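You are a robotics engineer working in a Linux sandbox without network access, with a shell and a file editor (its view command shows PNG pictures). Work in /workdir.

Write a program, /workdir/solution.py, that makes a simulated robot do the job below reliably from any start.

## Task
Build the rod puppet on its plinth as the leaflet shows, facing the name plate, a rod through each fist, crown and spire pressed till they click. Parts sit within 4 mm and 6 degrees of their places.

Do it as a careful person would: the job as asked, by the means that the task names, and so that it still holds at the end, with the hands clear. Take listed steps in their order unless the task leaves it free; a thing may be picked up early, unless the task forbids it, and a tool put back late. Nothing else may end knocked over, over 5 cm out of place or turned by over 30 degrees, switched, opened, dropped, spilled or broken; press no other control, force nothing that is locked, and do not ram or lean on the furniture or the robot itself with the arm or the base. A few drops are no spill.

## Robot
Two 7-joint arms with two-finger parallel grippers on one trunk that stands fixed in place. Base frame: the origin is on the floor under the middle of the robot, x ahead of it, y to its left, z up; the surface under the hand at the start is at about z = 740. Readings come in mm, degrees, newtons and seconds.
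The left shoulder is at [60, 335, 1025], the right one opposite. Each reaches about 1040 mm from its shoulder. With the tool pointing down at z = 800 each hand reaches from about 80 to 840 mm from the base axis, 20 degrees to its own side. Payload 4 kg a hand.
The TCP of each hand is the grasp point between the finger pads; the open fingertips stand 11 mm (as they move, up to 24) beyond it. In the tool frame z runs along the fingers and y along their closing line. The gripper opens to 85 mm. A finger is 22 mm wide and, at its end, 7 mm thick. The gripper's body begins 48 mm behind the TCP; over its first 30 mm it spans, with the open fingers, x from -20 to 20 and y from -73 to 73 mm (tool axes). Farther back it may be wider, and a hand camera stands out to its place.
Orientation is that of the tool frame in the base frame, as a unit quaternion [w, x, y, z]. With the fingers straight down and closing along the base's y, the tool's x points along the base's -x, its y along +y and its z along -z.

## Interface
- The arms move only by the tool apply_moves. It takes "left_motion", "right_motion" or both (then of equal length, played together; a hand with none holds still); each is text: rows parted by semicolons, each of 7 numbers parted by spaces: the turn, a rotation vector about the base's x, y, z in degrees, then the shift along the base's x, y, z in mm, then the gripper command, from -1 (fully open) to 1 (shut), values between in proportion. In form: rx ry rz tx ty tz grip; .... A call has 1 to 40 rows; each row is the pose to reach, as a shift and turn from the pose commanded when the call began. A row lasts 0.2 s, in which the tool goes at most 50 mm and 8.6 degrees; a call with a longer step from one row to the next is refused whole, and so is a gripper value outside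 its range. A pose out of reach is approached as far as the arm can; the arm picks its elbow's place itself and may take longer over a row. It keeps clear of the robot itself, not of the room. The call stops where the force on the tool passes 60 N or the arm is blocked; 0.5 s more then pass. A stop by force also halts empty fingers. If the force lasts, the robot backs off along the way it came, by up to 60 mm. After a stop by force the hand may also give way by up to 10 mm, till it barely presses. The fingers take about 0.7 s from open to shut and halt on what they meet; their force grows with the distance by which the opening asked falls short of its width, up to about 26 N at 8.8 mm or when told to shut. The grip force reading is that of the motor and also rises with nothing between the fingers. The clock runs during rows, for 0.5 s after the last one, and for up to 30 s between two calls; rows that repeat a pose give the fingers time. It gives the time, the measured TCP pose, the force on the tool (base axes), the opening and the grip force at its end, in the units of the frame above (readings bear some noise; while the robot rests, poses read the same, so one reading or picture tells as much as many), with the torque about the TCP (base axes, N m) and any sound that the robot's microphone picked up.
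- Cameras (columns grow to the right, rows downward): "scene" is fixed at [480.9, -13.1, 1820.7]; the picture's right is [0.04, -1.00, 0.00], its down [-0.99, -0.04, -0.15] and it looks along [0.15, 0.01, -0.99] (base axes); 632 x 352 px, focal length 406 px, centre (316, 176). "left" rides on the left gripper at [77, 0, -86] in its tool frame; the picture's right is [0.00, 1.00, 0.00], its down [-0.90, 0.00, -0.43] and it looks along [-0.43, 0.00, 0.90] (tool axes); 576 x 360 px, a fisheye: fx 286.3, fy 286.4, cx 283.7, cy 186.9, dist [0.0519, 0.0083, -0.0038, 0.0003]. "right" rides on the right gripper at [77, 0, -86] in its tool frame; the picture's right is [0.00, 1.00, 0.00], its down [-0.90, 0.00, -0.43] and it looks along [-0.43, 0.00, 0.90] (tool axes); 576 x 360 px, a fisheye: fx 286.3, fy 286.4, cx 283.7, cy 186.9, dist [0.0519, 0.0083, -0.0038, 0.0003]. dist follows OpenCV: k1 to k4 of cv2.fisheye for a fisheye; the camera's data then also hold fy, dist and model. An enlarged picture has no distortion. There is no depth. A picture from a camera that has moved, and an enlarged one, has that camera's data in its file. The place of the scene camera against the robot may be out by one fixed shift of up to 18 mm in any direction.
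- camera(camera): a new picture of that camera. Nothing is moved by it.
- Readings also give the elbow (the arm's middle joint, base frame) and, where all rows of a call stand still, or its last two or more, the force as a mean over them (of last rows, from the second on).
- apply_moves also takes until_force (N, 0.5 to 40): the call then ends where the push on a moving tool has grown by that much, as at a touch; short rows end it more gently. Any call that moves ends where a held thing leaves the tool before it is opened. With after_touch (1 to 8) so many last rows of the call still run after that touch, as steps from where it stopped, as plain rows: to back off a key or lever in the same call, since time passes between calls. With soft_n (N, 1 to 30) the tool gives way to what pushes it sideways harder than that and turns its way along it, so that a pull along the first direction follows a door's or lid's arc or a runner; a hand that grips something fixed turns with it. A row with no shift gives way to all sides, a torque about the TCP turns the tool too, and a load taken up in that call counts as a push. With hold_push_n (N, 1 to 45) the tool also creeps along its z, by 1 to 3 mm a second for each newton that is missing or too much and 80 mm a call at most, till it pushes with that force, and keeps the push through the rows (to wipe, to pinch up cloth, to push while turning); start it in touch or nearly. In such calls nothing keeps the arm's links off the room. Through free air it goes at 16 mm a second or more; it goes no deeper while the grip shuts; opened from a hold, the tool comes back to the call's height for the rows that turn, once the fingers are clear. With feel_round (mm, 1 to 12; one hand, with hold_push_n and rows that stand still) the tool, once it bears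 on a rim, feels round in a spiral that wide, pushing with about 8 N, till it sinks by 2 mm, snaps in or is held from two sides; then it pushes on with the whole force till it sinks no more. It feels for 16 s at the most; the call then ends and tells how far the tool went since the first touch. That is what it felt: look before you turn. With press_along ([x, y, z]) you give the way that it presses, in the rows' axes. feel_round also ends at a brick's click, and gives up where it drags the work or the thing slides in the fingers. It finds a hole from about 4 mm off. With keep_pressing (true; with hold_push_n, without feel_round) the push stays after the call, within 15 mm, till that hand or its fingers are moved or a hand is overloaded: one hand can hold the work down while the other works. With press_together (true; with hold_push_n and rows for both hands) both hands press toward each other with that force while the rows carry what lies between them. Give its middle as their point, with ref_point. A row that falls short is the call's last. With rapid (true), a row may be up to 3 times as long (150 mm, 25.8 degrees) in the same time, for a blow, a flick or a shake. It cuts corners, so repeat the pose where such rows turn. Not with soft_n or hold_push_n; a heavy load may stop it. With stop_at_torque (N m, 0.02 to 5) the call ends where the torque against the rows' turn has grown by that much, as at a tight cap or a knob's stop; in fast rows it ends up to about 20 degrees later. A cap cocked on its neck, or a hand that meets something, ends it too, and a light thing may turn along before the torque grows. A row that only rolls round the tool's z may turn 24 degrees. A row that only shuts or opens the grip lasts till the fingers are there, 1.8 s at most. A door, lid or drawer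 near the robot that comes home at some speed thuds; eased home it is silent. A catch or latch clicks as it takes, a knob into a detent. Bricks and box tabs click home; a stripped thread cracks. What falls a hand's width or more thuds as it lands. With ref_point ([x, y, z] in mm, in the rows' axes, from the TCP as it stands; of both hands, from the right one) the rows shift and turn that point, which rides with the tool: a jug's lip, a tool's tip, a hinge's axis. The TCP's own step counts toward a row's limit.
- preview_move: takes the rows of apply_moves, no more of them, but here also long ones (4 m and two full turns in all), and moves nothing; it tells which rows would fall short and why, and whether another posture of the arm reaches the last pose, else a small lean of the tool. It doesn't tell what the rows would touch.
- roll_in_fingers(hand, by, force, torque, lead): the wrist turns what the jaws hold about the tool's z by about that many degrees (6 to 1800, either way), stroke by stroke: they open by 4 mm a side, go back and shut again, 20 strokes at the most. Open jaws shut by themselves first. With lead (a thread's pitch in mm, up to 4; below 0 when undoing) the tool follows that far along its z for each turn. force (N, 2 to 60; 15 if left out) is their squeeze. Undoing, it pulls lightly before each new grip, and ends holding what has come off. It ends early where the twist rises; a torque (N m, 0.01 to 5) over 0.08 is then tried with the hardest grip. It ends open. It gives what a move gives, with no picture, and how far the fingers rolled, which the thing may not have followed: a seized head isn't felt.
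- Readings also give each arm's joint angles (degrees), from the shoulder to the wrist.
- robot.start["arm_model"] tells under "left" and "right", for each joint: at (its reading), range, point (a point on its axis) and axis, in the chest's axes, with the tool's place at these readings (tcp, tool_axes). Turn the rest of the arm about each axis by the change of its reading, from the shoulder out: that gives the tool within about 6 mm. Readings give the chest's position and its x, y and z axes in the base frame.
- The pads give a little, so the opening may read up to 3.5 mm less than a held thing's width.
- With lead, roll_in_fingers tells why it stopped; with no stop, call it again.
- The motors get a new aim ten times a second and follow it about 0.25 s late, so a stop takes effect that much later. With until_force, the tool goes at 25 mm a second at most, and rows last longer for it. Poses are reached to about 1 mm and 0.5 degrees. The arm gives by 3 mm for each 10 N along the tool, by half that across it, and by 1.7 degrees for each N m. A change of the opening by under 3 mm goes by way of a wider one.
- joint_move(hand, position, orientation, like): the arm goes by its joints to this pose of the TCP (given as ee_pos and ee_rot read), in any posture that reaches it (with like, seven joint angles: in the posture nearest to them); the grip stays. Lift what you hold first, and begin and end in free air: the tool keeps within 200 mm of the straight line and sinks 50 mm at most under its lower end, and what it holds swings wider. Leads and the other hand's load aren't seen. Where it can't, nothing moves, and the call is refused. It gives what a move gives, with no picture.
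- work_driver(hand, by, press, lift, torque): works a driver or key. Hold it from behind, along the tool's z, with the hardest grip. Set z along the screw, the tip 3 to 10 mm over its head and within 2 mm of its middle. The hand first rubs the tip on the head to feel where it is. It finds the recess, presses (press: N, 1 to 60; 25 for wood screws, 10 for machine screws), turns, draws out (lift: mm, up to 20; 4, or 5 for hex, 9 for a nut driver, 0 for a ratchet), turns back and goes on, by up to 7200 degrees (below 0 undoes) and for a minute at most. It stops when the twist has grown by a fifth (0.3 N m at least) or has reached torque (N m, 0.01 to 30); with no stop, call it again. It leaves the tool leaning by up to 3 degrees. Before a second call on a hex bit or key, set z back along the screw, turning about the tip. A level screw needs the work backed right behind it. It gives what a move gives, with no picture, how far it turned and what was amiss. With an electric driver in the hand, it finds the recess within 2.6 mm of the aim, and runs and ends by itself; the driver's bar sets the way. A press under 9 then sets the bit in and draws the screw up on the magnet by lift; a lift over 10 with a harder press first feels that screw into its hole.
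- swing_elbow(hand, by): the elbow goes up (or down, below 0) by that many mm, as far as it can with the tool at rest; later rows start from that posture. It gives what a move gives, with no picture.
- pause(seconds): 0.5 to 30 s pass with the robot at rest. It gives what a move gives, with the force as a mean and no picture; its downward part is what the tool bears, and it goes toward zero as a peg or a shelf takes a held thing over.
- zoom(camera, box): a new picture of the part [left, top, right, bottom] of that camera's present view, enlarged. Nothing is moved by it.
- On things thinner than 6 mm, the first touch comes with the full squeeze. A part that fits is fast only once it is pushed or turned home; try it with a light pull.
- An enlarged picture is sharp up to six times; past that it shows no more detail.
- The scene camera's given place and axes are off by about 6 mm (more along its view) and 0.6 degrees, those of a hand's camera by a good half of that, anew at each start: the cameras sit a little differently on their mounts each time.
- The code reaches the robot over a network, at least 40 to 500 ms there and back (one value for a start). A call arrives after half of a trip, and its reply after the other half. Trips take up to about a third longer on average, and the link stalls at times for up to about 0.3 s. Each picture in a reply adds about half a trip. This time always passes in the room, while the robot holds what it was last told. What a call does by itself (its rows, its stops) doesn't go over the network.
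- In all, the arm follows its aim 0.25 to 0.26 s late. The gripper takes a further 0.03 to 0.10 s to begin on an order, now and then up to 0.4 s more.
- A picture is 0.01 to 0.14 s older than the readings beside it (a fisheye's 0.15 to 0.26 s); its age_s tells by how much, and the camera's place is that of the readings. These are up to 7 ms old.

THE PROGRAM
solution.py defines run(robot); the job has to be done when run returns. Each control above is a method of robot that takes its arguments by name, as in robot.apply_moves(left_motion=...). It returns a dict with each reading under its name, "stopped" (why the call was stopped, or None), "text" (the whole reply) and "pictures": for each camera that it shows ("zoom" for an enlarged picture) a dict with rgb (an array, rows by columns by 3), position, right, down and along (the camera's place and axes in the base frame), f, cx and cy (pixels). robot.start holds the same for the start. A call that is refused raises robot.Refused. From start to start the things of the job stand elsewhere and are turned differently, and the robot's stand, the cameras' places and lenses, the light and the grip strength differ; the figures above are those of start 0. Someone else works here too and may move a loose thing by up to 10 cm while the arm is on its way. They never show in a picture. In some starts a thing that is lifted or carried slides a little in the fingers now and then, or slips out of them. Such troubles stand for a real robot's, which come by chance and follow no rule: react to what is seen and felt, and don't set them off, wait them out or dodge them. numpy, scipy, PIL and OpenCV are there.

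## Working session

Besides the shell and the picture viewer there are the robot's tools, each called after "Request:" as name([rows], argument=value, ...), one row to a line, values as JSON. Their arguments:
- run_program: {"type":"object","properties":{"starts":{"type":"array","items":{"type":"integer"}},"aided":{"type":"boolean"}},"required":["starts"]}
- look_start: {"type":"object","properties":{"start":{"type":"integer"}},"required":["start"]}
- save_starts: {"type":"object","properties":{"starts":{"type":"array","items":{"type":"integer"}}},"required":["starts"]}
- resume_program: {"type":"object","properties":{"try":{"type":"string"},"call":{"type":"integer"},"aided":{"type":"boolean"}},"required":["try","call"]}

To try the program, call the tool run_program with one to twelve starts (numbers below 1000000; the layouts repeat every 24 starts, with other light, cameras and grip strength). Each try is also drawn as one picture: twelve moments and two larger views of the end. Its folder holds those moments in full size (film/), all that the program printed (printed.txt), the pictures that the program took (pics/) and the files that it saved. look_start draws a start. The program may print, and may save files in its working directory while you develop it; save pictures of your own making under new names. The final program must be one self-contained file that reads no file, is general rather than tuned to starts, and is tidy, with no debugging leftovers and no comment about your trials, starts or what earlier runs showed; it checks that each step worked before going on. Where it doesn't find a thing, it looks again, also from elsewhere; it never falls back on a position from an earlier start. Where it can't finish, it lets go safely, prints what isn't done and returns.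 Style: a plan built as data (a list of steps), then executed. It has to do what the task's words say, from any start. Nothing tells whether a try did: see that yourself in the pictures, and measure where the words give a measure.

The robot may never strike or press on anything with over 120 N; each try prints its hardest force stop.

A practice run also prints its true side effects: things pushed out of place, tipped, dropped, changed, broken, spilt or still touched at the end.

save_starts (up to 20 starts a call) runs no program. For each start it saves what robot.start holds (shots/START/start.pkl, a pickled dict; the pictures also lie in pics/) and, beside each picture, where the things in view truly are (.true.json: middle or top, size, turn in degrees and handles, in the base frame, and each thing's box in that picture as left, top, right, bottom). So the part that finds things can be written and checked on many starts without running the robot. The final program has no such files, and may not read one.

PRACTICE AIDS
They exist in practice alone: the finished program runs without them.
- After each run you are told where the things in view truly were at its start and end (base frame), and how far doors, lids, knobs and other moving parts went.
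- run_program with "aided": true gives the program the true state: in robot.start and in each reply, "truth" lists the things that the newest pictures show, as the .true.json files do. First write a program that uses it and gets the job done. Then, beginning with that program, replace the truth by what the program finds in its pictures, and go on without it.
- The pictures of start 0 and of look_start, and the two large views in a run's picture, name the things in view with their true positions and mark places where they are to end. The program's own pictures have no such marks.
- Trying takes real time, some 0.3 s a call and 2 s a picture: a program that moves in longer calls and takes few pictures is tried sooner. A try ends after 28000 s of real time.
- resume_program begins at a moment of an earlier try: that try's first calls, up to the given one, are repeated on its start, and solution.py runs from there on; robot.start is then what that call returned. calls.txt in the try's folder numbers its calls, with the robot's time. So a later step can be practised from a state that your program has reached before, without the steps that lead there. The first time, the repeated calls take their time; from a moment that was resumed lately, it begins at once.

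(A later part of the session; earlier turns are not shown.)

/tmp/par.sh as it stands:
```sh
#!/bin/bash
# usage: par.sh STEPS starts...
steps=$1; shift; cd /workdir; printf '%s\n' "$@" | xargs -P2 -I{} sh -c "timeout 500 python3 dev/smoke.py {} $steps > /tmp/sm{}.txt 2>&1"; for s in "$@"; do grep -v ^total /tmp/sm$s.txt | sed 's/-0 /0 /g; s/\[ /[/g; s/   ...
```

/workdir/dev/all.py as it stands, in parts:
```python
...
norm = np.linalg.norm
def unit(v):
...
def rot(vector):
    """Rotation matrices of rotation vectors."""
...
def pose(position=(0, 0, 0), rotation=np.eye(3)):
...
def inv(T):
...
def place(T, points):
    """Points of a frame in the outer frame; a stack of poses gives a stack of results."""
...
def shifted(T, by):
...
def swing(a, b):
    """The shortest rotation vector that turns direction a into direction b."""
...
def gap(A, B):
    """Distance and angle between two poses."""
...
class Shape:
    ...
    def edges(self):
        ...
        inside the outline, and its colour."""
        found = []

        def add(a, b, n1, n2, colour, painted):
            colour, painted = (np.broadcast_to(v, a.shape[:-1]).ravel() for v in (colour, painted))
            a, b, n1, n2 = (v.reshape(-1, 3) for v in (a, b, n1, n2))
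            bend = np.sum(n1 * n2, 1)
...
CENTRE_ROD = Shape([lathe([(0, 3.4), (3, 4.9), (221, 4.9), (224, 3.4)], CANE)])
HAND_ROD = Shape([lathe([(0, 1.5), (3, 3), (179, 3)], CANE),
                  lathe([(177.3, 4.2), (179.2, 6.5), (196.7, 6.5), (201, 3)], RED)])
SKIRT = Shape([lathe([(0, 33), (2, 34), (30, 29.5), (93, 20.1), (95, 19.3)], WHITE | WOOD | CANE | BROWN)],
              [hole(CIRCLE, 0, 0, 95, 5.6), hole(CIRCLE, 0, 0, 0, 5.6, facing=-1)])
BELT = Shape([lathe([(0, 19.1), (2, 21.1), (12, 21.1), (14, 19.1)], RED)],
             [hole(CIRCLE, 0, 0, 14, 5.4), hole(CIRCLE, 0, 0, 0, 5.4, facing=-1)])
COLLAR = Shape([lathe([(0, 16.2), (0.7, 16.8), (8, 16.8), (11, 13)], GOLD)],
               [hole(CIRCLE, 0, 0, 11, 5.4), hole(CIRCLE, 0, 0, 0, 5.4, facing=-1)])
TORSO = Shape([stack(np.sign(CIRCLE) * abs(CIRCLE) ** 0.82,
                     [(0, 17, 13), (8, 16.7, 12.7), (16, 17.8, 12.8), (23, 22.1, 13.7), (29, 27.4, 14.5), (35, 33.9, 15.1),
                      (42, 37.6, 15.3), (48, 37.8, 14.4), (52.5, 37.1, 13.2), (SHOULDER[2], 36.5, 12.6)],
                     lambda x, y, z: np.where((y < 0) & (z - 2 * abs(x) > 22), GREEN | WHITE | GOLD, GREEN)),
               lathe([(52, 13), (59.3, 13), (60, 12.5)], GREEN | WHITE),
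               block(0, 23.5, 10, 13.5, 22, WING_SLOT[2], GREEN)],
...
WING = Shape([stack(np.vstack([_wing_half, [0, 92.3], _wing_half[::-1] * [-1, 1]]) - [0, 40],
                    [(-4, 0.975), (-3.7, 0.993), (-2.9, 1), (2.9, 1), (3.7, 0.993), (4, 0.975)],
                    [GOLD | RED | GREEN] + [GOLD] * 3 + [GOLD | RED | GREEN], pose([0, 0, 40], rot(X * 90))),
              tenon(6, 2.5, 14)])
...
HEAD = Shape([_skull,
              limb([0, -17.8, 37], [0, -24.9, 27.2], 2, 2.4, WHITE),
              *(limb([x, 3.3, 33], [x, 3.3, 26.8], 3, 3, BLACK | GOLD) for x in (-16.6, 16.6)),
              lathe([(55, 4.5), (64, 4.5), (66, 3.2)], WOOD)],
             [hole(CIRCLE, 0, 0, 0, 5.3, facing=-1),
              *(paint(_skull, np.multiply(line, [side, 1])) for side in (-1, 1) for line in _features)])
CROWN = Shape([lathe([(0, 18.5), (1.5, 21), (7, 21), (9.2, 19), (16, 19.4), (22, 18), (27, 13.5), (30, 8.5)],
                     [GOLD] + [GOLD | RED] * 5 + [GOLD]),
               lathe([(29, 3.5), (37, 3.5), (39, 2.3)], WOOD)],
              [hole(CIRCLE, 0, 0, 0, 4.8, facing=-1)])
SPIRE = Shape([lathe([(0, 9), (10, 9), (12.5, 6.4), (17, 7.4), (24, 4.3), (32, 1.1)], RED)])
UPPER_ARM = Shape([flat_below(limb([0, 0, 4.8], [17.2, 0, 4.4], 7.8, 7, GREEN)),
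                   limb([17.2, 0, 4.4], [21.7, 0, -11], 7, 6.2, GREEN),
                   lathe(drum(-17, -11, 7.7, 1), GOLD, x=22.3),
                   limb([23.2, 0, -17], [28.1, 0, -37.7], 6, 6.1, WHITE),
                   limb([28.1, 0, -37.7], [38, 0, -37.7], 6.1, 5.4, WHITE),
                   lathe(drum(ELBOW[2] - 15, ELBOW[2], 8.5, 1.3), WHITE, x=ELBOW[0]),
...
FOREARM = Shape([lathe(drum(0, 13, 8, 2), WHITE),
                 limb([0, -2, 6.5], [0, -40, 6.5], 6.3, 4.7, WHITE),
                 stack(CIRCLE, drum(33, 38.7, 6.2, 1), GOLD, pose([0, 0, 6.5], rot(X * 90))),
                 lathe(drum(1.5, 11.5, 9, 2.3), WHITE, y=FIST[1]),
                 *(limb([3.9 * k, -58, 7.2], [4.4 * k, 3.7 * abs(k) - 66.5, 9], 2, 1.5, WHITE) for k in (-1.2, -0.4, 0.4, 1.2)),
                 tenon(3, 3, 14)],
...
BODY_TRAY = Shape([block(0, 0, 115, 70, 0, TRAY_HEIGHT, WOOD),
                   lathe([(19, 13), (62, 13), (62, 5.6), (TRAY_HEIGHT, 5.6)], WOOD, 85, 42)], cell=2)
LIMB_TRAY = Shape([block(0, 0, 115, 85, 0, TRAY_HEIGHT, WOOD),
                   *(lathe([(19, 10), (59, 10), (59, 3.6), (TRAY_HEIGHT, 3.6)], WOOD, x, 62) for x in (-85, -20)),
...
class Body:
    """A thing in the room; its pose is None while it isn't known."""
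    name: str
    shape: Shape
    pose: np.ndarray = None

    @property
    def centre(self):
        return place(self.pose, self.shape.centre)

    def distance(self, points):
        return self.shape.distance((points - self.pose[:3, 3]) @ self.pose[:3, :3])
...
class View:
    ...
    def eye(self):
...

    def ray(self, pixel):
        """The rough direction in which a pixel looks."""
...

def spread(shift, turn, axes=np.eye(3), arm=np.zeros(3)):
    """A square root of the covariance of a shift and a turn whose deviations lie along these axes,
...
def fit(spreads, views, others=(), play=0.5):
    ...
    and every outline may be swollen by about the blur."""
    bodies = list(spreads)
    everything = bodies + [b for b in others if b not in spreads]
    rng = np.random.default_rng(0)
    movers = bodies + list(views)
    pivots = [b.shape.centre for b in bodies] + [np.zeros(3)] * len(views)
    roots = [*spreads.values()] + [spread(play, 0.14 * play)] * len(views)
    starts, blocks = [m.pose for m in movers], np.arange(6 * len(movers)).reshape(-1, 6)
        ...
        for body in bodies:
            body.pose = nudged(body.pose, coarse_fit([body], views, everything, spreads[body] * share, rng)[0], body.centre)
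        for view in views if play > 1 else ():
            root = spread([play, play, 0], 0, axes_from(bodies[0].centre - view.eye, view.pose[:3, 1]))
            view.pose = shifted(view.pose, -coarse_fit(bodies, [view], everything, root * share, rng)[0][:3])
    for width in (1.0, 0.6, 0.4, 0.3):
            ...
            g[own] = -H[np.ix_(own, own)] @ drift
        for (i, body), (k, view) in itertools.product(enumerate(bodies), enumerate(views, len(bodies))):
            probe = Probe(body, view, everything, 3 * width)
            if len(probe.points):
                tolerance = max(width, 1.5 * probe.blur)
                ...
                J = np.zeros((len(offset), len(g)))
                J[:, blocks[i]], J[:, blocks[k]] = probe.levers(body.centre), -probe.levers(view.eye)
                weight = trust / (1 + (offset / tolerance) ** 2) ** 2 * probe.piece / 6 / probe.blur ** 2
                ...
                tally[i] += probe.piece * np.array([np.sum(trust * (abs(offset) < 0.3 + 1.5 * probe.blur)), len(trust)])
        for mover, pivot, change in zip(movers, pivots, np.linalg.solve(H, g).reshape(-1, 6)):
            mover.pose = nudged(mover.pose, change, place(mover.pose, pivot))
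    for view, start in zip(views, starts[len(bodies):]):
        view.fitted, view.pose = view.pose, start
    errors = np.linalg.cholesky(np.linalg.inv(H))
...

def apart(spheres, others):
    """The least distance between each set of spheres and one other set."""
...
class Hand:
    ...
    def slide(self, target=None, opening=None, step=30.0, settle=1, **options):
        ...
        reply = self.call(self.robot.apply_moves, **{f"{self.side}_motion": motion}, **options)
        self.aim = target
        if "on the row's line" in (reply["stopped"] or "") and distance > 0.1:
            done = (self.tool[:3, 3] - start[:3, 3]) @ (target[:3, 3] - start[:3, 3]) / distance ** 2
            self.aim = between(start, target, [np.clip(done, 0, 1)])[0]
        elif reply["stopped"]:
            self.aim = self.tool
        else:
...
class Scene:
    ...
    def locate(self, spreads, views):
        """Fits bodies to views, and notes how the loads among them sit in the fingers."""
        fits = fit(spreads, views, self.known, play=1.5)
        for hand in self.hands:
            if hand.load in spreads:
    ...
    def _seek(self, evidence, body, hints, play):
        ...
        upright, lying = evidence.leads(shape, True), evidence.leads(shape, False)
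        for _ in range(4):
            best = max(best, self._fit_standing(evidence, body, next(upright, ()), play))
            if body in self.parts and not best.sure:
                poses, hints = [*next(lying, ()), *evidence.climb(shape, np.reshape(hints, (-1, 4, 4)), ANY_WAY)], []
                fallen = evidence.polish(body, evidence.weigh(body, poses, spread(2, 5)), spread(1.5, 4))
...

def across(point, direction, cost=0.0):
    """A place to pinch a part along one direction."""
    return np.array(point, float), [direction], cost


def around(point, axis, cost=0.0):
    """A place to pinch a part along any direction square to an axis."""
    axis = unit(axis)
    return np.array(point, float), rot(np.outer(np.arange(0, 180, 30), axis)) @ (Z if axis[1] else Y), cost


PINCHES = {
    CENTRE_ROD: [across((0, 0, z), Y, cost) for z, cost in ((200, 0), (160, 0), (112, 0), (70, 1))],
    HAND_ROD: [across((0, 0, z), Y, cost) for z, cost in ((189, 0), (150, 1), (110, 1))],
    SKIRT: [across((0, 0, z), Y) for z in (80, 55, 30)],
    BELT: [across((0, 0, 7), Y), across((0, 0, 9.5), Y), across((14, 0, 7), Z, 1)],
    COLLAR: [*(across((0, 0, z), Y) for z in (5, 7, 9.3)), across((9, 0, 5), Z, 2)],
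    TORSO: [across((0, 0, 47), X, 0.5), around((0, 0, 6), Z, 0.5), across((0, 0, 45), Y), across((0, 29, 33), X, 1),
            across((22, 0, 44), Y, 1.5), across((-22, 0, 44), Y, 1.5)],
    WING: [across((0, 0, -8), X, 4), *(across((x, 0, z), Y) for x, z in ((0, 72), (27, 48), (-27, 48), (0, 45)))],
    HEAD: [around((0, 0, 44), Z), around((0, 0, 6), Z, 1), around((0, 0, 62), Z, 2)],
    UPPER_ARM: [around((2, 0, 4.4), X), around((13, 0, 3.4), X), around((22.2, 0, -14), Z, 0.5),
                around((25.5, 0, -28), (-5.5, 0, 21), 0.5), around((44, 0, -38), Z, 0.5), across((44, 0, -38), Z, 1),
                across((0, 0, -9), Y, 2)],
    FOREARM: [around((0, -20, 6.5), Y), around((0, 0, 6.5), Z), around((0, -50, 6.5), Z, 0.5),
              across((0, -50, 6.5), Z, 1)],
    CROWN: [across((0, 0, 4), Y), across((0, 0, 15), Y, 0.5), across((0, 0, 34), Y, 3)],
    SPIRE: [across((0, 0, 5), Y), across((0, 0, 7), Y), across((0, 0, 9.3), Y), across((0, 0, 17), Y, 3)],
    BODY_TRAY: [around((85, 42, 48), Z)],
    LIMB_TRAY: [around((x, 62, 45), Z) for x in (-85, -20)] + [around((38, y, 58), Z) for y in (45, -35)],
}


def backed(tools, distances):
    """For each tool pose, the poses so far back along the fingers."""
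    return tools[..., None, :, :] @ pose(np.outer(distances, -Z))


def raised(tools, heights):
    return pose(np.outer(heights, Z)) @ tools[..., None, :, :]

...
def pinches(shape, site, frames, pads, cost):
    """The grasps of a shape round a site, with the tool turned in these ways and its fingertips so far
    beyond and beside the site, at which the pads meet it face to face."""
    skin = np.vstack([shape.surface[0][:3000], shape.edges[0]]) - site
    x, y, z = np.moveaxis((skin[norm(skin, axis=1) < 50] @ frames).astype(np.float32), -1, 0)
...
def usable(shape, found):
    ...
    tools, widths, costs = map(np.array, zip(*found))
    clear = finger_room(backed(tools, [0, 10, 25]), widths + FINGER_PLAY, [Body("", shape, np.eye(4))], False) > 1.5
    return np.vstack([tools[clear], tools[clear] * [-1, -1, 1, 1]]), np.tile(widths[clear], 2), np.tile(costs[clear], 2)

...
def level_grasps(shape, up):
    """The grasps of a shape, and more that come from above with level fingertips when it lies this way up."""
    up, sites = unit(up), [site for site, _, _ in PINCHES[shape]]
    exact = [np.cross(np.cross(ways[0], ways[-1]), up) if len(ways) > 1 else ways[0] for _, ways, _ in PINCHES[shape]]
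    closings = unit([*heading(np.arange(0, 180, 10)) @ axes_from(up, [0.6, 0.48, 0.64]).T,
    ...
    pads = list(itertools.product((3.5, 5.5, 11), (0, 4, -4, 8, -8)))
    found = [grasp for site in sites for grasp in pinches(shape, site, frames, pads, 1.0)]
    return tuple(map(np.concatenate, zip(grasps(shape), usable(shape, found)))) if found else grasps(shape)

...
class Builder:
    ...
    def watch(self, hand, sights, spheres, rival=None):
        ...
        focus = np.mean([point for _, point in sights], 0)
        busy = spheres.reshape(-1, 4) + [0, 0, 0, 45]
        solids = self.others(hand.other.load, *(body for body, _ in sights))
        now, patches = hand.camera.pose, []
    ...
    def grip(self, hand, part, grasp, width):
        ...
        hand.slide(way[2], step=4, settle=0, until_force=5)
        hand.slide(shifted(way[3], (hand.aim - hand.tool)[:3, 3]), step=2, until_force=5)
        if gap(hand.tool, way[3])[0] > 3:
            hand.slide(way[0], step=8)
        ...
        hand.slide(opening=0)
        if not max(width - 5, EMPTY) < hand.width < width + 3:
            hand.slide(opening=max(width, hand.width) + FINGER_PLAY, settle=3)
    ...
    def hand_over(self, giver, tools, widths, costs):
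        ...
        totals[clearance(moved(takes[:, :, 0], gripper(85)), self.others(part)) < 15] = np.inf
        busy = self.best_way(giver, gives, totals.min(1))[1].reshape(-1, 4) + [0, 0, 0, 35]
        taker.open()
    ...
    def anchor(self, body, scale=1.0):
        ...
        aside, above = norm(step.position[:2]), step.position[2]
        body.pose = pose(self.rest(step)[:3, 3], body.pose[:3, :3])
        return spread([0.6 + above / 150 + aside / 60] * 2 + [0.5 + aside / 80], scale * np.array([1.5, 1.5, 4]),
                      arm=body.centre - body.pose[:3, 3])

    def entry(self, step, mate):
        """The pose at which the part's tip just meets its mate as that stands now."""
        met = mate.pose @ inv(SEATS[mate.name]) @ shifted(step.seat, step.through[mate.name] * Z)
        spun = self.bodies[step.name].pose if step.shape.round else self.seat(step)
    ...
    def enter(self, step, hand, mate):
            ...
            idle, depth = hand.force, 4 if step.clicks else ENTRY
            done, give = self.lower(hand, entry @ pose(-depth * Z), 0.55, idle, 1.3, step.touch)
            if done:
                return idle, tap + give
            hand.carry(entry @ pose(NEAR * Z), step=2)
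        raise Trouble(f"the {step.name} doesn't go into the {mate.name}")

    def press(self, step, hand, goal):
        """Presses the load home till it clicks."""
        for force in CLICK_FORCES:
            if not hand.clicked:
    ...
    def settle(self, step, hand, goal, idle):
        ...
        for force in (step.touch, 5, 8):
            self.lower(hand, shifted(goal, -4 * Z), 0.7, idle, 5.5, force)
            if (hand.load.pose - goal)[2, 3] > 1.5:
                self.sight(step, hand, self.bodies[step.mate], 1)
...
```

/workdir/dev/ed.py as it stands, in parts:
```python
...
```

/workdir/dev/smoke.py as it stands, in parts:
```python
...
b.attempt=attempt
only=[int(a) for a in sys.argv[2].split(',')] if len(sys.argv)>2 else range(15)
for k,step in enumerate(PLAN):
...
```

```bash
cd /workdir; cat dev/scatter.py | head -30; dev/log.sh 025_start78 0-2 130 | grep -A5 "grasp at" | head -40; cat dev/lib.py | head -60; cat dev/t23.py | head -30
```

```text
import re,glob,sys,numpy as np
np.set_printoptions(precision=2,suppress=True,linewidth=200)
for f in sorted(glob.glob('/workdir/runs/025*/log.txt')):
    last={};rows=[];prev={}
    for l in open(f):
        m=re.match(r'(\d+) (\d+)s (apply_moves ([LR]) (\d+)r (.*?)|joint_move +(\w+) (.*?)) -> \[(.*?)\] (.*)',l)
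        if not m: continue
        s=m[4] or m[7][0].upper();p=np.array(m[9].split(','),float)
        if m[4] and s in last and '{' not in m[10]:
            d=np.array(m[6].split()[3:6],float);e=p-last[s]-d
            rows.append((np.linalg.norm(d),*e,*prev.get(s,[np.nan]*3),int(m[5])));prev[s]=e if np.linalg.norm(d)>0 else prev.get(s,[np.nan]*3)
        else: prev.pop(s,None)
        last[s]=p
        if '{' in m[10]: last.pop(s)
    R=np.array(rows);print(f[-19:-8])
    for lo,hi in((-1,0.01),(0.01,2),(2,5),(5,9),(9,30),(30,300)):
        r=R[(R[:,0]>lo)&(R[:,0]<=hi)]
        if len(r):
            ok=~np.isnan(r[:,4]);print('  ',lo,hi,len(r),'rms',np.sqrt((r[:,1:4]**2).mean(0)),'corr with prev',round(np.corrcoef(r[ok,1:4].ravel(),r[ok,4:7].ravel())[0,1],2) if ok.sum()>2 else '')
grasp at [1 -12 115] z=[-0.1 0.96 -0.26] y=[0.99 0.1 0 ] w=9.8; world z=[0.89 0.36 -0.26]
> grip left centre rod
99 235s mv L 6r 0.1 0.2 0 22 9.1 -6 0.5 -> [822.5,146.2,884.8] [0.3,0.8,0.7] 19.8 
100 238s mv L 8r 0 0 0 28.6 11.6 -8.3 0.5 5 -> [851.5,158,877.9] [-0.4,0,-0.1] 19.8 
101 239s mv L 5r 0 0 0 6.7 1.6 -2.3 0.5 5 -> [858.3,158.8,875.5] [-0.3,0.1,-0.4] 19.8 
102 241s mv L 2r 0 0 0 0 0 0 1 -> [858.2,159.1,875.8] [0.1,0.7,0.1] 9.6 
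--
grasp at [-1 1 56] z=[0.71 -0.5 -0.5 ] y=[-0.57 -0.82 0 ] w=55.4; world z=[0.84 0.21 -0.5 ]
> grip left skirt
143 316s mv L 6r 0.1 0.2 -0.3 19.8 5.5 -12.7 -0.5 -> [507.4,58.6,815.9] [0.2,0,-0.8] 65.2 
144 318s mv L 8r 0 0 0 26.8 6.7 -16.1 -0.5 5 -> [534.1,65.5,799.1] [-0.5,0,-0.4] 65.2 
145 320s mv L 5r 0 0 0 6.2 1.8 -3.3 -0.5 5 -> [540.5,67.8,797.6] [0,-0.3,-0.5] 65.2 
146 322s mv L 2r 0 0 0 0 0 0 1 -> [540.3,67.6,797.7] [0.4,0.5,2.7] 55.1 
--
grasp at [1 10 27] z=[-0.05 -0.5 -0.87] y=[-1 0.1 0 ] w=42.2; world z=[-0.11 -0.49 -0.87]
> grip left belt
352 810s mv L 6r -0.2 -0.2 -0.5 -2.9 -11.5 -22.2 -0.2 -> [525.7,215.6,802.3] [0.8,-0.1,-0.1] 52.4 
353 812s mv L 9r 0 0 0 -3.6 -15.6 -27.7 -0.2 5 -> [522.9,197.2,775.6] [0.6,-0.3,-0.5] 52.4 
354 814s mv L 6r 0 0 0 -1.3 -3 -8.2 -0.2 5 -> [521.1,194.8,766.1] [-0.4,0.5,0] 52.4 
355 816s mv L 2r 0 0 0 0 0 0 1 -> [521.4,194.9,766.6] [0.1,0.6,0.7] 41.2 
import os;os.environ["OMP_NUM_THREADS"]=os.environ["OPENBLAS_NUM_THREADS"]="1"
import glob,pickle,time,sys,json
sys.path.insert(0,'/workdir/dev')
from tile import tile
exec(compile(''.join(open(f).read() for f in sorted(glob.glob('/workdir/src/*.py'))),'/workdir/dev/all.py','exec'))
open('/workdir/dev/all.py','w').write(''.join(open(f).read() for f in sorted(glob.glob('/workdir/src/*.py'))))
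def load(f): return pickle.load(open(sorted(glob.glob(f))[-1],'rb'))
def overlay(view,bodies,others=(),s=1,rot180=False,crop=None):
    im=cv2.resize(view.rgb,None,fx=s,fy=s,interpolation=cv2.INTER_CUBIC)
    for b in bodies:
        P=outline(b,view,[*bodies,*others],count=300)[0]
        if not len(P): continue
        for u,v in (view.project(P)+.5)*s-.5:
            if 0<=u<im.shape[1] and 0<=v<im.shape[0]: cv2.circle(im,(int(u*16),int(v*16)),14,(0,255,255),-1,cv2.LINE_AA,4)
    return np.ascontiguousarray(im[::-1,::-1]) if rot180 else im
class Cam0:
    def __init__(s,name,c=np.eye(4)): s.name=name;s.correction=c;s.hand=name!='scene'
def unpack(d,cams=None):
    p=dict(d['picture']);p['rgb']=cv2.imdecode(p['rgb'],1)
    c=cams[d['camera']] if cams else Cam0(d['camera'],d['correction'])
    v=View(p,c,d['screens'].astype(float));v.tag=d.get('tag');v.truth=d.get('truth');v.d=d;return v
def survey(s):
    cams={n:Cam0(n) for n in('left','right','scene')}
    V=[unpack(d,cams) for d in load(f'runs/*_start{s}/survey.pkl')['views']]
    for c in cams.values(): Camera.balance(c,V)
    return V,cams

NAMES={'puppet plinth':'PLINTH','centre rod':'CENTRE_ROD','carved skirt':'SKIRT','carved belt':'BELT','painted torso':'TORSO','gilt back wing':'WING','gilt collar':'COLLAR','white-faced head':'HEAD','upper arm':'UPPER_ARM','forearm':'FOREARM','hand rod':'HAND_ROD','gilt crown':'CROWN','crown spire':'SPIRE'}
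def true_list(V):
    seen={}
    for v in V:
        for x in v.truth or []:
            if x['name'] in NAMES: seen[x['name']+str(x['centre'])]=x
    return list(seen.values())
def true_body(x):
    S=globals()[NAMES[x['name']]];R=rot(Z*(x['yaw']+(0 if x['name']=='upper armX' else 0)))
    return Body(x['name'],S,pose(np.array(x['centre'])-R@S.centre,R))
SURV=[0,3,9,10,12,14,15,17,19]
np.set_printoptions(suppress=True,linewidth=200,precision=2)
def whiskers(view,bodies,others=(),s=2,gain=10,size=None,rot180=False,gam=.75):
    """residuals drawn gain times too long"""
    im=cv2.resize((255*(view.rgb/255.)**gam).astype('u1'),None,fx=s,fy=s,interpolation=cv2.INTER_CUBIC);allp=[]
    for b in bodies:
        p=Probe(b,view,[*bodies,*others],1.5)
        if not len(p.points): continue
        o,t=p.peaks(.6);allp.append(p.pixels)
        for a,c,w in list(zip((p.pixels+.5)*s-.5,p.across*o[:,None]*s*gain,t))[::2]:
            A=tuple((a*16).astype(int).tolist())
            if w>.3 and gain: cv2.line(im,A,tuple(((a+c)*16).astype(int).tolist()),(255,0,255),1,cv2.LINE_AA,4)
            cv2.circle(im,A,16,(0,255,255) if w>.3 else (255,0,0),-1,cv2.LINE_AA,4)
    if allp:
        q=np.vstack(allp)*s;m=(q.min(0)+q.max(0))/2;h=max(q.max(0)-q.min(0))/2*1.15+6
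        im=cv2.getRectSubPix(im,(int(2*h),int(2*h)),tuple(m.tolist()))
    if size: im=cv2.resize(im,(size,size),interpolation=cv2.INTER_AREA)
    return np.ascontiguousarray(im[::-1,::-1]) if rot180 else im
def survey2(s):
    V,cams=survey(s);d=pickle.load(open('/workdir/dev/survey_poses.pkl','rb'))[s]
    for n,c in cams.items(): c.correction=d['cams'][n]
    for v in V: v.pose=v.given@v.camera.correction
    return V,cams,[Body(n,globals()[NAMES[n]],T) for n,T in d['bodies']]
from fake import *
def restore(run,k):
    run=f'runs/{run}';robot=Fake(int(run.split('start')[1])%24);b=Builder(robot);sc=b.scene;st=load(f'{run}/state_{k:02}.pkl')
    for x in sc.things+[sc.unseen]: x.pose=st['poses'][x.name]
    sc.built=[b.bodies[n] for n in st['built']];sc.table=st['table'];return robot,b,sc
if __name__=='__main__':
  for run,k,side,q,look in (('017_start8',7,0,[-24,54,-12,79,-58,93,66],None),('017_start23',4,1,[-36,29,-55,75,-30,71,80],None)):
    robot,b,sc=restore(run,k);h=sc.hands[side];print(h.chain.limits.tolist())
    d=load(f'runs/{run}/looks/*.pkl');step=PLAN[k];part=b.bodies[step.name]
    import re
    g=[l for l in open(f'runs/{run}/log.txt') if 'grasp at' in l][-1];p,z,y=[np.array(x.split(),float) for x in re.findall(r'\[([^]]*)\]',g)[:3]];w=float(re.search(r'w=([0-9.]+)',g)[1])
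    G=pose(p,axes_from(z,y));sc.park(h.other);T=backed(h.chain.forward(np.array(q,float))[0],[-65])[0];Q=h.chain.postures(T);q=Q[norm(Q-q,axis=1).argmin()]
    robot.set(h.side,T,q);robot.r[h.side+'_width']=w;h.load=part;h.hold=inv(G);h.read(robot.r);h.aim=h.tool
    ways,costs=(v[0] for v in b.placings(step,h,G[None],[w]));print(costs,'now',q.round(),h.clearance(h.q,h.tool))
    for i,qq,_ in itertools.islice(h.choices(ways,costs,4,h.other.spheres()),6):
        t=time.time();r=h._route(qq[0],*WIDE_BERTH);r2=h._route(qq[0],*NARROW_BERTH);print(qq[0].round(),h.clearance(qq[0]),r and len(r),r2 and len(r2),round(time.time()-t,1))
```

```bash
cd /workdir; cp -r src /tmp/src_before_ctx; cat > /tmp/e1.py <<'EOF'
import sys; sys.path.insert(0,'/workdir/dev')
from ed import *
# 1 riders
sub(V,'''    """A thing in the room; its pose is None while it isn't known."""
    name: str
    shape: Shape
    pose: np.ndarray = None
''','''    """A thing in the room; its pose is None while it isn't known.  Its riders are fitted with it as one."""
    name: str
    shape: Shape
    pose: np.ndarray = None
    riders: tuple = ()

    @property
    def group(self):
        return [self, *self.riders]
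''',
'''    def ray(self, pixel):''','''    @property
    def group(self):
        return [self]

    def ray(self, pixel):''',
'''def spread(shift, turn''','''def nudge(movers, change, about):
    for mover in movers:
        mover.pose = nudged(mover.pose, change, about)


def spread(shift, turn''',
'''            body.pose = nudged(body.pose, coarse_fit([body], views, everything, spreads[body] * share, rng)[0], body.centre)
''','''            nudge(body.group, coarse_fit(body.group, views, everything, spreads[body] * share, rng)[0], body.centre)
''',
'''-coarse_fit(bodies, [view], everything, root * share, rng)[0][:3])''','''-coarse_fit(members, [view], everything, root * share, rng)[0][:3])''',
'''    bodies = list(spreads)
    everything = bodies + [b for b in others if b not in spreads]
''','''    bodies = list(spreads)
    members, leaders = zip(*((member, i) for i, body in enumerate(bodies) for member in body.group))
    everything = [*members, *(b for b in others if b not in members)]
''',
'''        for (i, body), (k, view) in itertools.product(enumerate(bodies), enumerate(views, len(bodies))):
            probe = Probe(body, view, everything, 3 * width)
''','''        for (i, member), (k, view) in itertools.product(zip(leaders, members), enumerate(views, len(bodies))):
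            probe = Probe(member, view, everything, 3 * width)
''',
'''probe.levers(body.centre), -probe''','''probe.levers(bodies[i].centre), -probe''',
'''            mover.pose = nudged(mover.pose, change, place(mover.pose, pivot))
''','''            nudge(mover.group, change, place(mover.pose, pivot))
''',
'''        view.fitted, view.pose = view.pose, start''','''        view.pose = start''')
sub(V,'''    @property
    def group(self):
        return [self]

    def ray(self, pixel):''','''    def ray(self, pixel):''',
'''    pivots = [b.shape.centre for b in bodies] + [np.zeros(3)] * len(views)
''','''    groups = [b.group for b in bodies] + [[view] for view in views]
    pivots = [b.shape.centre for b in bodies] + [np.zeros(3)] * len(views)
''',
'''        for mover, pivot, change in zip(movers, pivots, np.linalg.solve(H, g).reshape(-1, 6)):
            nudge(mover.group, change, place(mover.pose, pivot))
''','''        for group, pivot, change in zip(groups, pivots, np.linalg.solve(H, g).reshape(-1, 6)):
            nudge(group, change, place(group[0].pose, pivot))
''')
sub(SC,'''        """Fits bodies to views, and notes how the loads among them sit in the fingers."""
        fits = fit(spreads, views, self.known, play=1.5)
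''','''        """Fits bodies to views, and notes how the loads among them sit in the fingers.  A body that
        matches poorly stays where it was thought to be."""
        before = {body: body.pose for body in self.known}
        fits = fit(spreads, views, self.known, play=1.5)
        for body in spreads:
            for member in body.group if fits[body].match < FOUND else ():
                member.pose = before[member]
''')
sub(W,'''        body.pose = pose(self.rest(step)[:3, 3], body.pose[:3, :3])
        return''','''        body.pose = pose(self.rest(step)[:3, 3], body.pose[:3, :3])
        if body.shape is CENTRE_ROD:
            body.riders = [b for b in self.scene.built if b.shape in (TORSO, COLLAR) and b.pose is not None]
        for rider in body.riders:
            T = body.pose @ inv(step.seat) @ SEATS[rider.name]
            rider.pose = pose(T[:3, 3], rot(swing(rider.pose[:3, 2], T[:3, 2])) @ rider.pose[:3, :3])
        return''')
# 2 swept spheres, out of reach
sub(R,'''def apart(spheres, others):''','''def swept(spheres, margin):
    """The spheres all along a way through some sets of them, grown by a margin."""
    legs = [np.linspace(a, b, math.ceil(abs(b - a).max() / 45) + 1)[1:] for a, b in zip(spheres, spheres[1:])]
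    return np.vstack([spheres[:1], *legs]).reshape(-1, 4) + [0, 0, 0, margin]


def apart(spheres, others):''')
sub(W,'''        busy = spheres.reshape(-1, 4) + [0, 0, 0, 45]
''','''        busy = swept(spheres, 45)
''','''self.best_way(giver, gives, totals.min(1))[1].reshape(-1, 4) + [0, 0, 0, 35]''','''swept(self.best_way(giver, gives, totals.min(1))[1], 35)''')
sub(H,'''        self.aim = target
        if "on the row's line" in''','''        self.aim = target
        if "out of reach" in reply["text"]:
            self.aim = self.tool
            if not reply["stopped"] and gap(self.tool, target)[0] > 6:
                raise NoWay(f"the {self.side} arm falls short")
        elif "on the row's line" in''')
# 7 grip
sub(W,'''        hand.slide(shifted(way[3], (hand.aim - hand.tool)[:3, 3]), step=2, until_force=5)
        if gap(hand.tool, way[3])[0] > 3:''','''        for _ in range(4):
            if hand.slide(shifted(way[3], -hand.lag), step=2, until_force=5)["stopped"] or gap(hand.tool, way[3])[0] < 1.2:
                break
        if gap(hand.tool, way[3])[0] > 3:''',
'''< hand.width < width + 3:''','''< hand.width < width + 2:''')
# 8 palm
sub(G,'''    clear = finger_room(backed(tools, [0, 10, 25]), widths + FINGER_PLAY, [Body("", shape, np.eye(4))], False) > 1.5
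''','''    alone, spheres = [Body("", shape, np.eye(4))], gripper(85)
    palm = spheres[(spheres[:, 2] < -55) & (abs(spheres[:, 1]) < 30)]
    clear = finger_room(backed(tools, [0, 10, 25]), widths + FINGER_PLAY, alone, False) > 1.5
    clear[clear] = clearance(moved(tools[clear], palm), alone, 10.0, False) > 6
''')
EOF
python3 /tmp/e1.py; grep -n "fitted" dev/*.py | head; python3 dev/grips.py 025 | head -60
```

```text
dev/all.py:703:    """How well a fitted body matches the pictures: the share of its outline that lies on edges, the
dev/all.py:705:    are its rows of a square root of the covariance of all that was fitted together."""
dev/all.py:791:        view.fitted, view.pose = view.pose, start
dev/all.py:1859:        """Whether this part, once fitted, bars the other's way to its seat."""
dev/all.py:2482:            raise Trouble(f"the {step.name} couldn't be fitted")
dev/c2.py:17:            fit({b:spread(.4,[.1,.1,.4]) for b in big},[v],B,play);v.pose=v.fitted
dev/g.py:16:        sl=[(v.fitted[:3,3]-v.pose[:3,3]+np.radians(np.cross(rotvec(v.fitted[:3,:3]@v.pose[:3,:3].T),b.centre-v.eye)))@v.pose[:3,:3] for v in V]
dev/g.py:17:        for v in V: v.pose=v.fitted
centre rod +0.2 -0.2 +0.5 +0.0 -0.5 +0.0
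skirt -0.6 -0.3 -0.4 -0.5 -0.1 +0.0
belt -0.2 -1.0 -0.4 -0.5 -0.4 -42.0(+0.0 [ 5. -2. 29.][0.42 0.91 0. ]) -1.1
torso +0.3 +0.2 +0.0 +0.2 +0.1 +0.4 -0.1
body tray -0.3 +0.1 +0.0 -0.3 -0.4 -0.3 -0.7
wing -0.3 -0.2 +0.2 +0.2 -0.4 -0.6 +0.1 -0.5
collar +0.2 +0.3 +0.1 -0.2 +0.1 +0.3 +0.5 -0.3 -0.1 +0.1
upper arm -2.4(+0.0 [ 30. 0. -10.][-0. -1. 0.]) +0.3 -2.1 -0.8 -2.4(+0.0 [31. 0. -8.][-0. 1. -0.]) -0.8 +0.0 +0.3 -0.2 -13.8(+0.0 [ 5. 21. 1.][ 0.14 0.05 -0.99]) -0.1 -0.3 -31.3(+0.0 [10. 21. 3.][ 0.95 -0.04 0.3 ]) +0.1 +0.0 +0.1 +0.2 -2.7(+0.0 [31. 0. -8.][ 0. -1. -0.]) -0.3(-1.0 [ 41. 17. -30.][ 0.92 -0.29 0.25])
forearm -1.4 +2.7(-4.3 [ 8. -30. 20.][-0.87 -0. 0.5 ]) -1.6 -1.0 +0.1 -1.0 +2.0 -1.2 -0.4 -1.7 +2.5(+0.0 [ -8. -30. 20.][-0.87 0. -0.5 ]) -1.7 -1.8
hand rod -0.2 -0.4 -0.2 -0.4 +0.0 -0.1 -0.1 -0.2
head -1.0 -0.4 -0.5 -0.4
crown -0.3 -0.8 +0.5
spire +0.3 +0.1 +0.0
limb tray -0.1
```

```bash
cd /workdir; cat > /tmp/e2.py <<'EOF'
import sys; sys.path.insert(0,'/workdir/dev')
from ed import *
sub(W,'< hand.width < width + 2:','< hand.width < width + 1.6:')
block(G,'def across(point','def backed(','''def across(point, direction, cost=0.0):
    """A place to pinch a part along one direction."""
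    return np.array(point, float), [direction], cost


def around(point, axis, cost=0.0, ways=6):
    """A place to pinch a part along so many directions square to an axis."""
    axis = unit(axis)
    return np.array(point, float), rot(np.outer(np.arange(ways) * 180 / ways, axis)) @ (Z if axis[1] else Y), cost


def squarely(point, axis, cost=0.0):
    """A place where a limb twists in the fingers unless they meet its flat sides."""
    return around(point, axis, cost, 2)


PINCHES = {
    CENTRE_ROD: [across((0, 0, z), Y, cost) for z, cost in ((200, 0), (160, 0), (112, 0), (70, 1))],
    HAND_ROD: [across((0, 0, z), Y, cost) for z, cost in ((189, 0), (150, 1), (110, 1))],
    SKIRT: [across((0, 0, z), Y) for z in (80, 55)],
    BELT: [across((0, 0, 7), Y), across((0, 0, 9.5), Y), across((14, 0, 7), Z, 1)],
    COLLAR: [*(across((0, 0, z), Y) for z in (5, 7, 9.3)), across((9, 0, 5), Z, 2)],
    TORSO: [across((0, 0, 47), X, 0.5), around((0, 0, 6), Z, 0.5), across((0, 0, 45), Y), across((0, 29, 33), X, 1),
            across((22, 0, 44), Y, 1.5), across((-22, 0, 44), Y, 1.5)],
    WING: [across((0, 0, -8), X, 4), *(across((x, 0, z), Y) for x, z in ((0, 72), (27, 48), (-27, 48), (0, 45)))],
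    HEAD: [around((0, 0, 44), Z), around((0, 0, 6), Z, 1), around((0, 0, 62), Z, 2)],
    UPPER_ARM: [squarely((2, 0, 4.4), X), squarely((13, 0, 3.4), X), squarely((22.2, 0, -14), Z, 0.5),
                squarely((25.5, 0, -28), (-5.5, 0, 21), 0.5), squarely((44, 0, -38), Z, 0.5),
                across((44, 0, -38), Z, 1), across((0, 0, -9), Y, 2)],
    FOREARM: [squarely((0, -20, 6.5), Y), squarely((0, 0, 6.5), Z), squarely((0, -50, 6.5), Z, 0.5),
              across((0, -50, 6.5), Z, 1)],
    CROWN: [across((0, 0, 4), Y), across((0, 0, 15), Y, 0.5), across((0, 0, 34), Y, 3)],
    SPIRE: [across((0, 0, 5), Y), across((0, 0, 7), Y), across((0, 0, 9.3), Y), across((0, 0, 17), Y, 3)],
    BODY_TRAY: [around((85, 42, 48), Z)],
    LIMB_TRAY: [around((x, 62, 45), Z) for x in (-85, -20)] + [around((38, y, 58), Z) for y in (45, -35)],
}
LIMBS = (UPPER_ARM, FOREARM)


''')
sub(G,'''    beyond and beside the site, at which the pads meet it face to face."""
''','''    beyond and beside the site, at which the pads meet it face to face.  The cost is one for all, or one
    for each way."""
''',
'''    up, sites = unit(up), [site for site, _, _ in PINCHES[shape]]
''','''    up = unit(up)
''',
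'''    found = [grasp for site in sites for grasp in pinches(shape, site, frames, pads, 1.0)]
''','''    found = []
    for site, ways, _ in PINCHES[shape]:
        skew = np.degrees(np.arccos(np.clip(abs(frames[:, :, 1] @ np.transpose(ways)).max(1), 0, 1))) * (shape in LIMBS)
        found += pinches(shape, site, frames, pads, 1.0 + np.clip(skew - 8, 0, None) / 6)
''')
# 4 tenons
sub(W,'''            done, give = self.lower(hand, entry @ pose(-depth * Z), 0.55, idle, 1.3, step.touch)
            if done:
                return idle, tap + give
''','''            done, give = self.lower(hand, entry @ pose(-depth * Z), 0.55, idle, 1.3, step.touch)
            if done and step.tenon:
                self.sight(step, hand, mate, 1)
                entry = self.entry(step, mate)
                sunk = place(hand.load.pose, step.tip) - place(entry, step.tip)
                done, give = sunk[2] < -3 and norm(sunk[:2]) < 2, sunk * [1, 1, 0] - tap
            if done:
                return idle, tap + give
''',
'''            self.lower(hand, shifted(goal, -4 * Z), 0.7, idle, 5.5, force)
''','''            beyond = 2 if step.tenon else 4
            self.lower(hand, shifted(goal, -beyond * Z), 0.7, idle, beyond + 1.5, force)
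''')
EOF
python3 /tmp/e2.py; (time dev/par.sh 4,6,7,8,9 17 15 ) 2>&1 | cut -c1-250
```

```text
17 wing cpu 11 sim 98 l at[-35 0 65] z[0.7 0 -0.7] y[0 -1 0] w8 | r at[44 0 40] z[-0.7 0 0.7] y[0 1 0] w8 | l at[-18 0 57] z[-0.7 0 -0.7] y[0 -1 0] w8
17 left upper arm cpu 41 sim 88 r at[-12 -13 -1] z[0.5 0.9 0 ] y[0 0 -1] w27 | l at[57 14 -38] z[-0.9 -0.5 0 ] y[0 0 1] w15
17 right upper arm cpu 7 sim 72 r at[2 18 -1] z[0 -1 0] y[0 0 1] w27 | l at[45 -19 -38] z[0.3 1 0 ] y[0 0 -1] w15
17 left forearm cpu 8 sim 76 r at[0 -53 19] z[0 0.3 -1 ] y[1 0 0] w18 | l at[19 -16 6] z[-0.9 -0.5 0 ] y[0 0 1] w12
 Lost pick:2133>make_room:2168
right forearm: no hand can get at the right forearm
 Lost pick:2133>make_room:2168
right forearm: no hand can get at the right forearm
 Lost pick:2133>make_room:2168
right forearm: no hand can get at the right forearm
FAILED the right forearm couldn't be fitted
17 right forearm cpu 5 sim 1 
15 wing cpu 9 sim 103 TRAY [-0. 0] 28 | l at[85 33 57] z[0 0.7 -0.7] y[-1 0 -0] w26 | l at[-9 0 81] z[0.7 0 -0.7] y[0 -1 0] w8 | TRAY [-0. 0] -28 | l at[82 36 59] z[0.3 0.4 -0.9] y[0.9 -0.5 0 ] w26
 NoWay fit_part:2423>go:1525>go:1233
left upper arm: the right hand finds no clear way
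15 left upper arm cpu 80 sim 134 r at[51 18 -38] z[-0.1 -1 0 ] y[0 0 -1] w15 | l at[-2 0 1] z[0.7 0 0.7] y[0 -1 0] w16 | r at[45 0 -33] z[-0.3 0 -1 ] y[0 1 0] w17
 NoWay relay:2221>hand_over:2240>go:1233
right upper arm: the left hand finds no clear way
 NoWay relay:2221>hand_over:2240>go:1233
right upper arm: the left hand finds no clear way
 NoWay relay:2221>hand_over:2240>go:1233
right upper arm: the left hand finds no clear way
FAILED the right upper arm couldn't be fitted
15 right upper arm cpu 66 sim 26 r at[-8 16 -1] z[0.3 -1 0 ] y[0 0 1] w27
15 left forearm cpu 2 sim 43 r at[0 -30 22] z[0 0.3 -1 ] y[1 0 0] w12
15 right forearm cpu 2 sim 43 r at[0 -30 22] z[0 0.3 -1 ] y[1 0 0] w12

real	2m43.117s
user	3m48.683s
sys	0m4.248s
```

```bash
cd /workdir; sed -n '2236,2243p;2423p' dev/all.py; cat dev/fake.py dev/real.py | cut -c1-220
```

```text
        taker.open()
        if apart(taker.spheres(), busy) < 0:
            self.scene.park(taker, busy)
        meeting = giver.go(gives, totals.min(1), 25)
        best = taker.go(takes[meeting, :, :1], totals[meeting], 3)
        views = self.scene.pictures(extent(part, margin=22))
        self.scene.seek_load(giver, views)
        if self.scene.locate({part: in_hand(giver)}, views)[part].match < SEEN_WELL:
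        top = ways[self.scene.go(hand, ways, costs), 0, 2, 3]
# kinematic stand-in for the robot, to try planning offline
from lib import *
class Fake:
    class Refused(Exception): pass
    def __init__(s,n):
        s.start=load(f'shots/{n}/start.pkl');s.r=dict(s.start);s.ch={k:Chain(s.start['arm_model'][k],np.array(s.start['chest position'])) for k in('left','right')};s.r.update(time_s=0,stopped=None,text='click');s.moves=0
    def set(s,side,T,q):
        x,y,z,w=Rotation.from_matrix(T[:3,:3]).as_quat();s.r={**s.r,side+'_ee_pos':T[:3,3].round(1).tolist(),side+'_ee_rot':[w,x,y,z],side+'_joint angles':list(q)}
    def joint_move(s,hand,position,orientation,like):
        w,x,y,z=orientation;s.r['time_s']+=1+abs(np.array(like)-s.r[hand+'_joint angles']).max()/18;s.moves+=1
        s.set(hand,pose(position,Rotation.from_quat([x,y,z,w]).as_matrix()),like);return s.r
    def pause(s,seconds):s.r['time_s']+=seconds;return s.r
    def camera(s,camera):return s.r
    def zoom(s,camera,box):return {**s.r,'pictures':{'zoom':s.start['pictures'][camera]}}
    def apply_moves(s,**k):
        side=next(a[:-7] for a in k if a.endswith('motion'));rows=k[side+'_motion'].split(';');r=np.array(rows[-1].split(),float)
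        w,x,y,z=s.r[side+'_ee_rot'];T=pose(np.array(s.r[side+'_ee_pos'])+r[3:6],rot(r[:3])@Rotation.from_quat([x,y,z,w]).as_matrix())
        Q=s.ch[side].postures(T);q=Q[norm(Q-s.r[side+'_joint angles'],axis=1).argmin()];s.set(side,T,q);s.r['time_s']+=.2*len(rows)+.5
        o=42.5*(1-r[6]);s.r[side+'_width']=o if o>0 else (s.r[side+'_width'] if s.shut(side) else s.grip);s.r[side+'_shut']=o==0
        return s.r
    def shut(s,side): return s.r.get(side+'_shut')
def truth_of(n):
    seen={}
    for f in glob.glob(f'shots/{n}/pics/*.true.json'):
        for x in json.load(open(f))['things']: seen[x['name']+str(x['centre'])]=x
    return list(seen.values())
def set_truth(scene,n):
    T=truth_of(n);rng=np.random.default_rng(n)
    for x in T:
        if x['name'] not in NAMES: continue
        t=true_body(x);b=next(b for b in scene.things if b.shape is t.shape and b.pose is None)
        if x['tilt']>10:
            R=rot(Z*x['yaw'])@rests(t.shape)[rng.integers(300)];p=np.array(x['centre'])-R@t.shape.centre
            p[2]=(740 if x['foot_top_z'][0]<752 else 760)-(t.shape.cloud@R[2]).min();t.pose=pose(p,R)
        b.pose=t.pose
    a,b=true_trays(T);scene.trays[1].pose,scene.trays[0].pose=a.pose,b.pose
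    scene.leaflet.pose=load('runs/015_start9/scene.pkl')['leaflet'] if 0 else LEAF
    scene.unseen.pose=None
    scene.table=ConvexHull(np.array([[420,-560],[1100,-660],[1200,480],[520,600.]])).equations
LEAF=pose([909,-59,740],rot(Z*-99))
# real surveyed scenes for every layout
from fake import *
REAL={0:'023_start48',4:'023_start52',6:'023_start54',7:'023_start55',10:'023_start58',12:'023_start60',13:'023_start61',14:'024_start62',15:'024_start63',16:'024_start64',18:'024_start66',19:'024_start67',21:'024_start6
      1:'021_start25/visits2.pkl',3:'021_start27',5:'021_start29/visits2.pkl',20:'021_start44',17:'021_start41',9:'021_start33',2:'017_start2',8:'017_start8',11:'017_start11',23:'017_start23'}
def set_real(sc,n):
    set_truth(sc,n);f=REAL[n];A=load(f'runs/{f}' if 'pkl' in f else f'runs/{f}/visits.pkl')['after']
    for b in sc.things:
        if b.shape in (UPPER_ARM,LEAFLET,LIMB_TRAY,BODY_TRAY,FOREARM) and A[b.name] is not None: b.pose=on_table(A[b.name]) if b in sc.trays else A[b.name]
    if n==5: b=next(b for b in sc.parts if b.shape is UPPER_ARM and b.pose[2,3]>850);b.pose=sc.trays[0].pose@pose([38,-35,72])
    d=f'runs/{f.split("/")[0]}'
    for g in (f'{d}/scene1.pkl',f'{d}/state_01.pkl'):
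        if os.path.exists(g): sc.table=load(g)['table'];break
def built_upto(b,k):
    for step in PLAN[:k]: p=b.bodies[step.name];p.pose=b.seat(step);b.scene.built.append(p)
```

```bash
cd /workdir; mkdir -p /tmp/routes; python3 - <<'EOF'
s=open('dev/smoke.py').read()
s=s.replace("only=[int(a)",'''_route=Hand._route;cnt=[0]
def route(h,goal,*a):
    t=time.time();r=_route(h,goal,*a);cnt[0]+=1
    if r is None or len(r)>2:
        pickle.dump(dict(n=n,side=h.side,goal=goal,a=a,r=r,t=time.time()-t,poses={x.name:x.pose for x in sc.things+[sc.unseen]},hands={x.side:(x.q,x.tool,x.width,x.load and x.load.name,x.hold) for x in sc.hands}),open(f'/tmp/routes/{n}_{sys.argv[2]}_{cnt[0]:03}.pkl','wb'))
    return r
Hand._route=route
only=[int(a)''')
open('dev/smoke.py','w').write(s)
EOF
(time dev/par.sh 4,5,6,7 15 14 19 1 ) 2>&1 | cut -c1-250; ls /tmp/routes | wc -l
```

```text
15 wing cpu 9 sim 103 TRAY [-0. 0] 28 | l at[85 33 57] z[0 0.7 -0.7] y[-1 0 -0] w26 | l at[-9 0 81] z[0.7 0 -0.7] y[0 -1 0] w8 | TRAY [-0. 0] -28 | l at[82 36 59] z[0.3 0.4 -0.9] y[0.9 -0.5 0 ] w26
15 collar cpu 18 sim 60 r at[3 12 23] z[-0.2 -0.8 -0.5] y[-1 0.3 0 ] w34
15 left upper arm cpu 43 sim 122 r at[51 18 -38] z[-0.1 -1 0 ] y[0 0 1] w15 | l at[-7 0 -5] z[0.7 0 0.7] y[0 1 0] w16 | r at[45 0 -33] z[-0.3 0 -1 ] y[0 1 0] w17
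 NoWay fit_part:2418>best_way:2049
right upper arm: the left hand finds no clear way
 NoWay fit_part:2418>best_way:2049
right upper arm: the left hand finds no clear way
 NoWay fit_part:2418>best_way:2049
right upper arm: the left hand finds no clear way
FAILED the right upper arm couldn't be fitted
15 right upper arm cpu 9 sim 54 r at[-8 16 -1] z[0.3 -1 0 ] y[0 0 1] w27 | l at[38 0 -31] z[-1 0 0.3] y[0 1 0] w17
14 wing cpu 10 sim 108 TRAY [0. 0] -28 | l at[88 36 59] z[-0.3 0.4 -0.9] y[-0.9 -0.5 0 ] w26 | r at[13 0 75] z[-1 0 -0.3] y[0 1 -0] w8 | TRAY [-0. -0] 28 | l at[85 39 61] z[0 0.3 -1 ] y[1 0 0] w26
14 collar cpu 11 sim 54 r at[-4 7 26] z[0.4 -0.6 -0.7] y[-0.9 -0.5 0 ] w34
14 left upper arm cpu 28 sim 92 r at[-4 18 -1] z[0 -1 0] y[0 0 -1] w27 | l at[40 -19 -38] z[0.5 0.9 0 ] y[0 0 1] w15
14 right upper arm cpu 25 sim 61 r at[44 21 -38] z[0.2 -1 0 ] y[0 0 -1] w15
19 wing cpu 8 sim 105 TRAY [-50. -0] -28 | l at[88 36 59] z[-0.3 0.4 -0.9] y[-0.9 -0.5 0 ] w26 | r at[18 0 83] z[-0.9 0 -0.5] y[0 1 -0] w8 | TRAY [50. -0] 28 | l at[84 40 52] z[0.3 0.4 -0.9] y[0.9 -0.5 0 ] w26
19 collar cpu 5 sim 48 r at[-12 3 23] z[0.8 -0.2 -0.5] y[-0.3 -1 0 ] w34
19 left upper arm cpu 61 sim 121 r at[49 20 -37] z[0 -1 -0] y[0 0 -1] w15 | l at[-7 0 -5] z[0.7 0 0.7] y[0 1 0] w16 | r at[46 0 -34] z[-0.5 0 -0.9] y[0 1 0] w17
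19 right upper arm cpu 13 sim 58 r at[47 21 -38] z[0 -1 0] y[0 0 -1] w15
1 wing cpu 10 sim 97 TRAY [0. 0] -28 | l at[88 40 67] z[-0.4 0.3 -0.9] y[-0.5 -0.9 0 ] w26 | r at[40 0 62] z[-0.9 0 -0.5] y[0 1 0] w8 | TRAY [-0. 0] 28 | l at[87 39 61] z[-0.1 0.2 -1 ] y[0.9 0.5 0 ] w26
1 collar cpu 7 sim 55 r at[-2 -4 28] z[0.1 0.2 -1 ] y[0.9 -0.5 0 ] w34
1 left upper arm cpu 20 sim 55 r at[42 -19 -44] z[0 1 0] y[0.9 0 0.4] w31
1 right upper arm cpu 25 sim 91 r at[37 -5 -58] z[0 0.3 1 ] y[1 0 -0] w31 | l at[32 0 2] z[-0.5 0 -0.9] y[0 -1 0] w15

real	2m45.211s
user	5m1.528s
sys	0m6.201s
104
```

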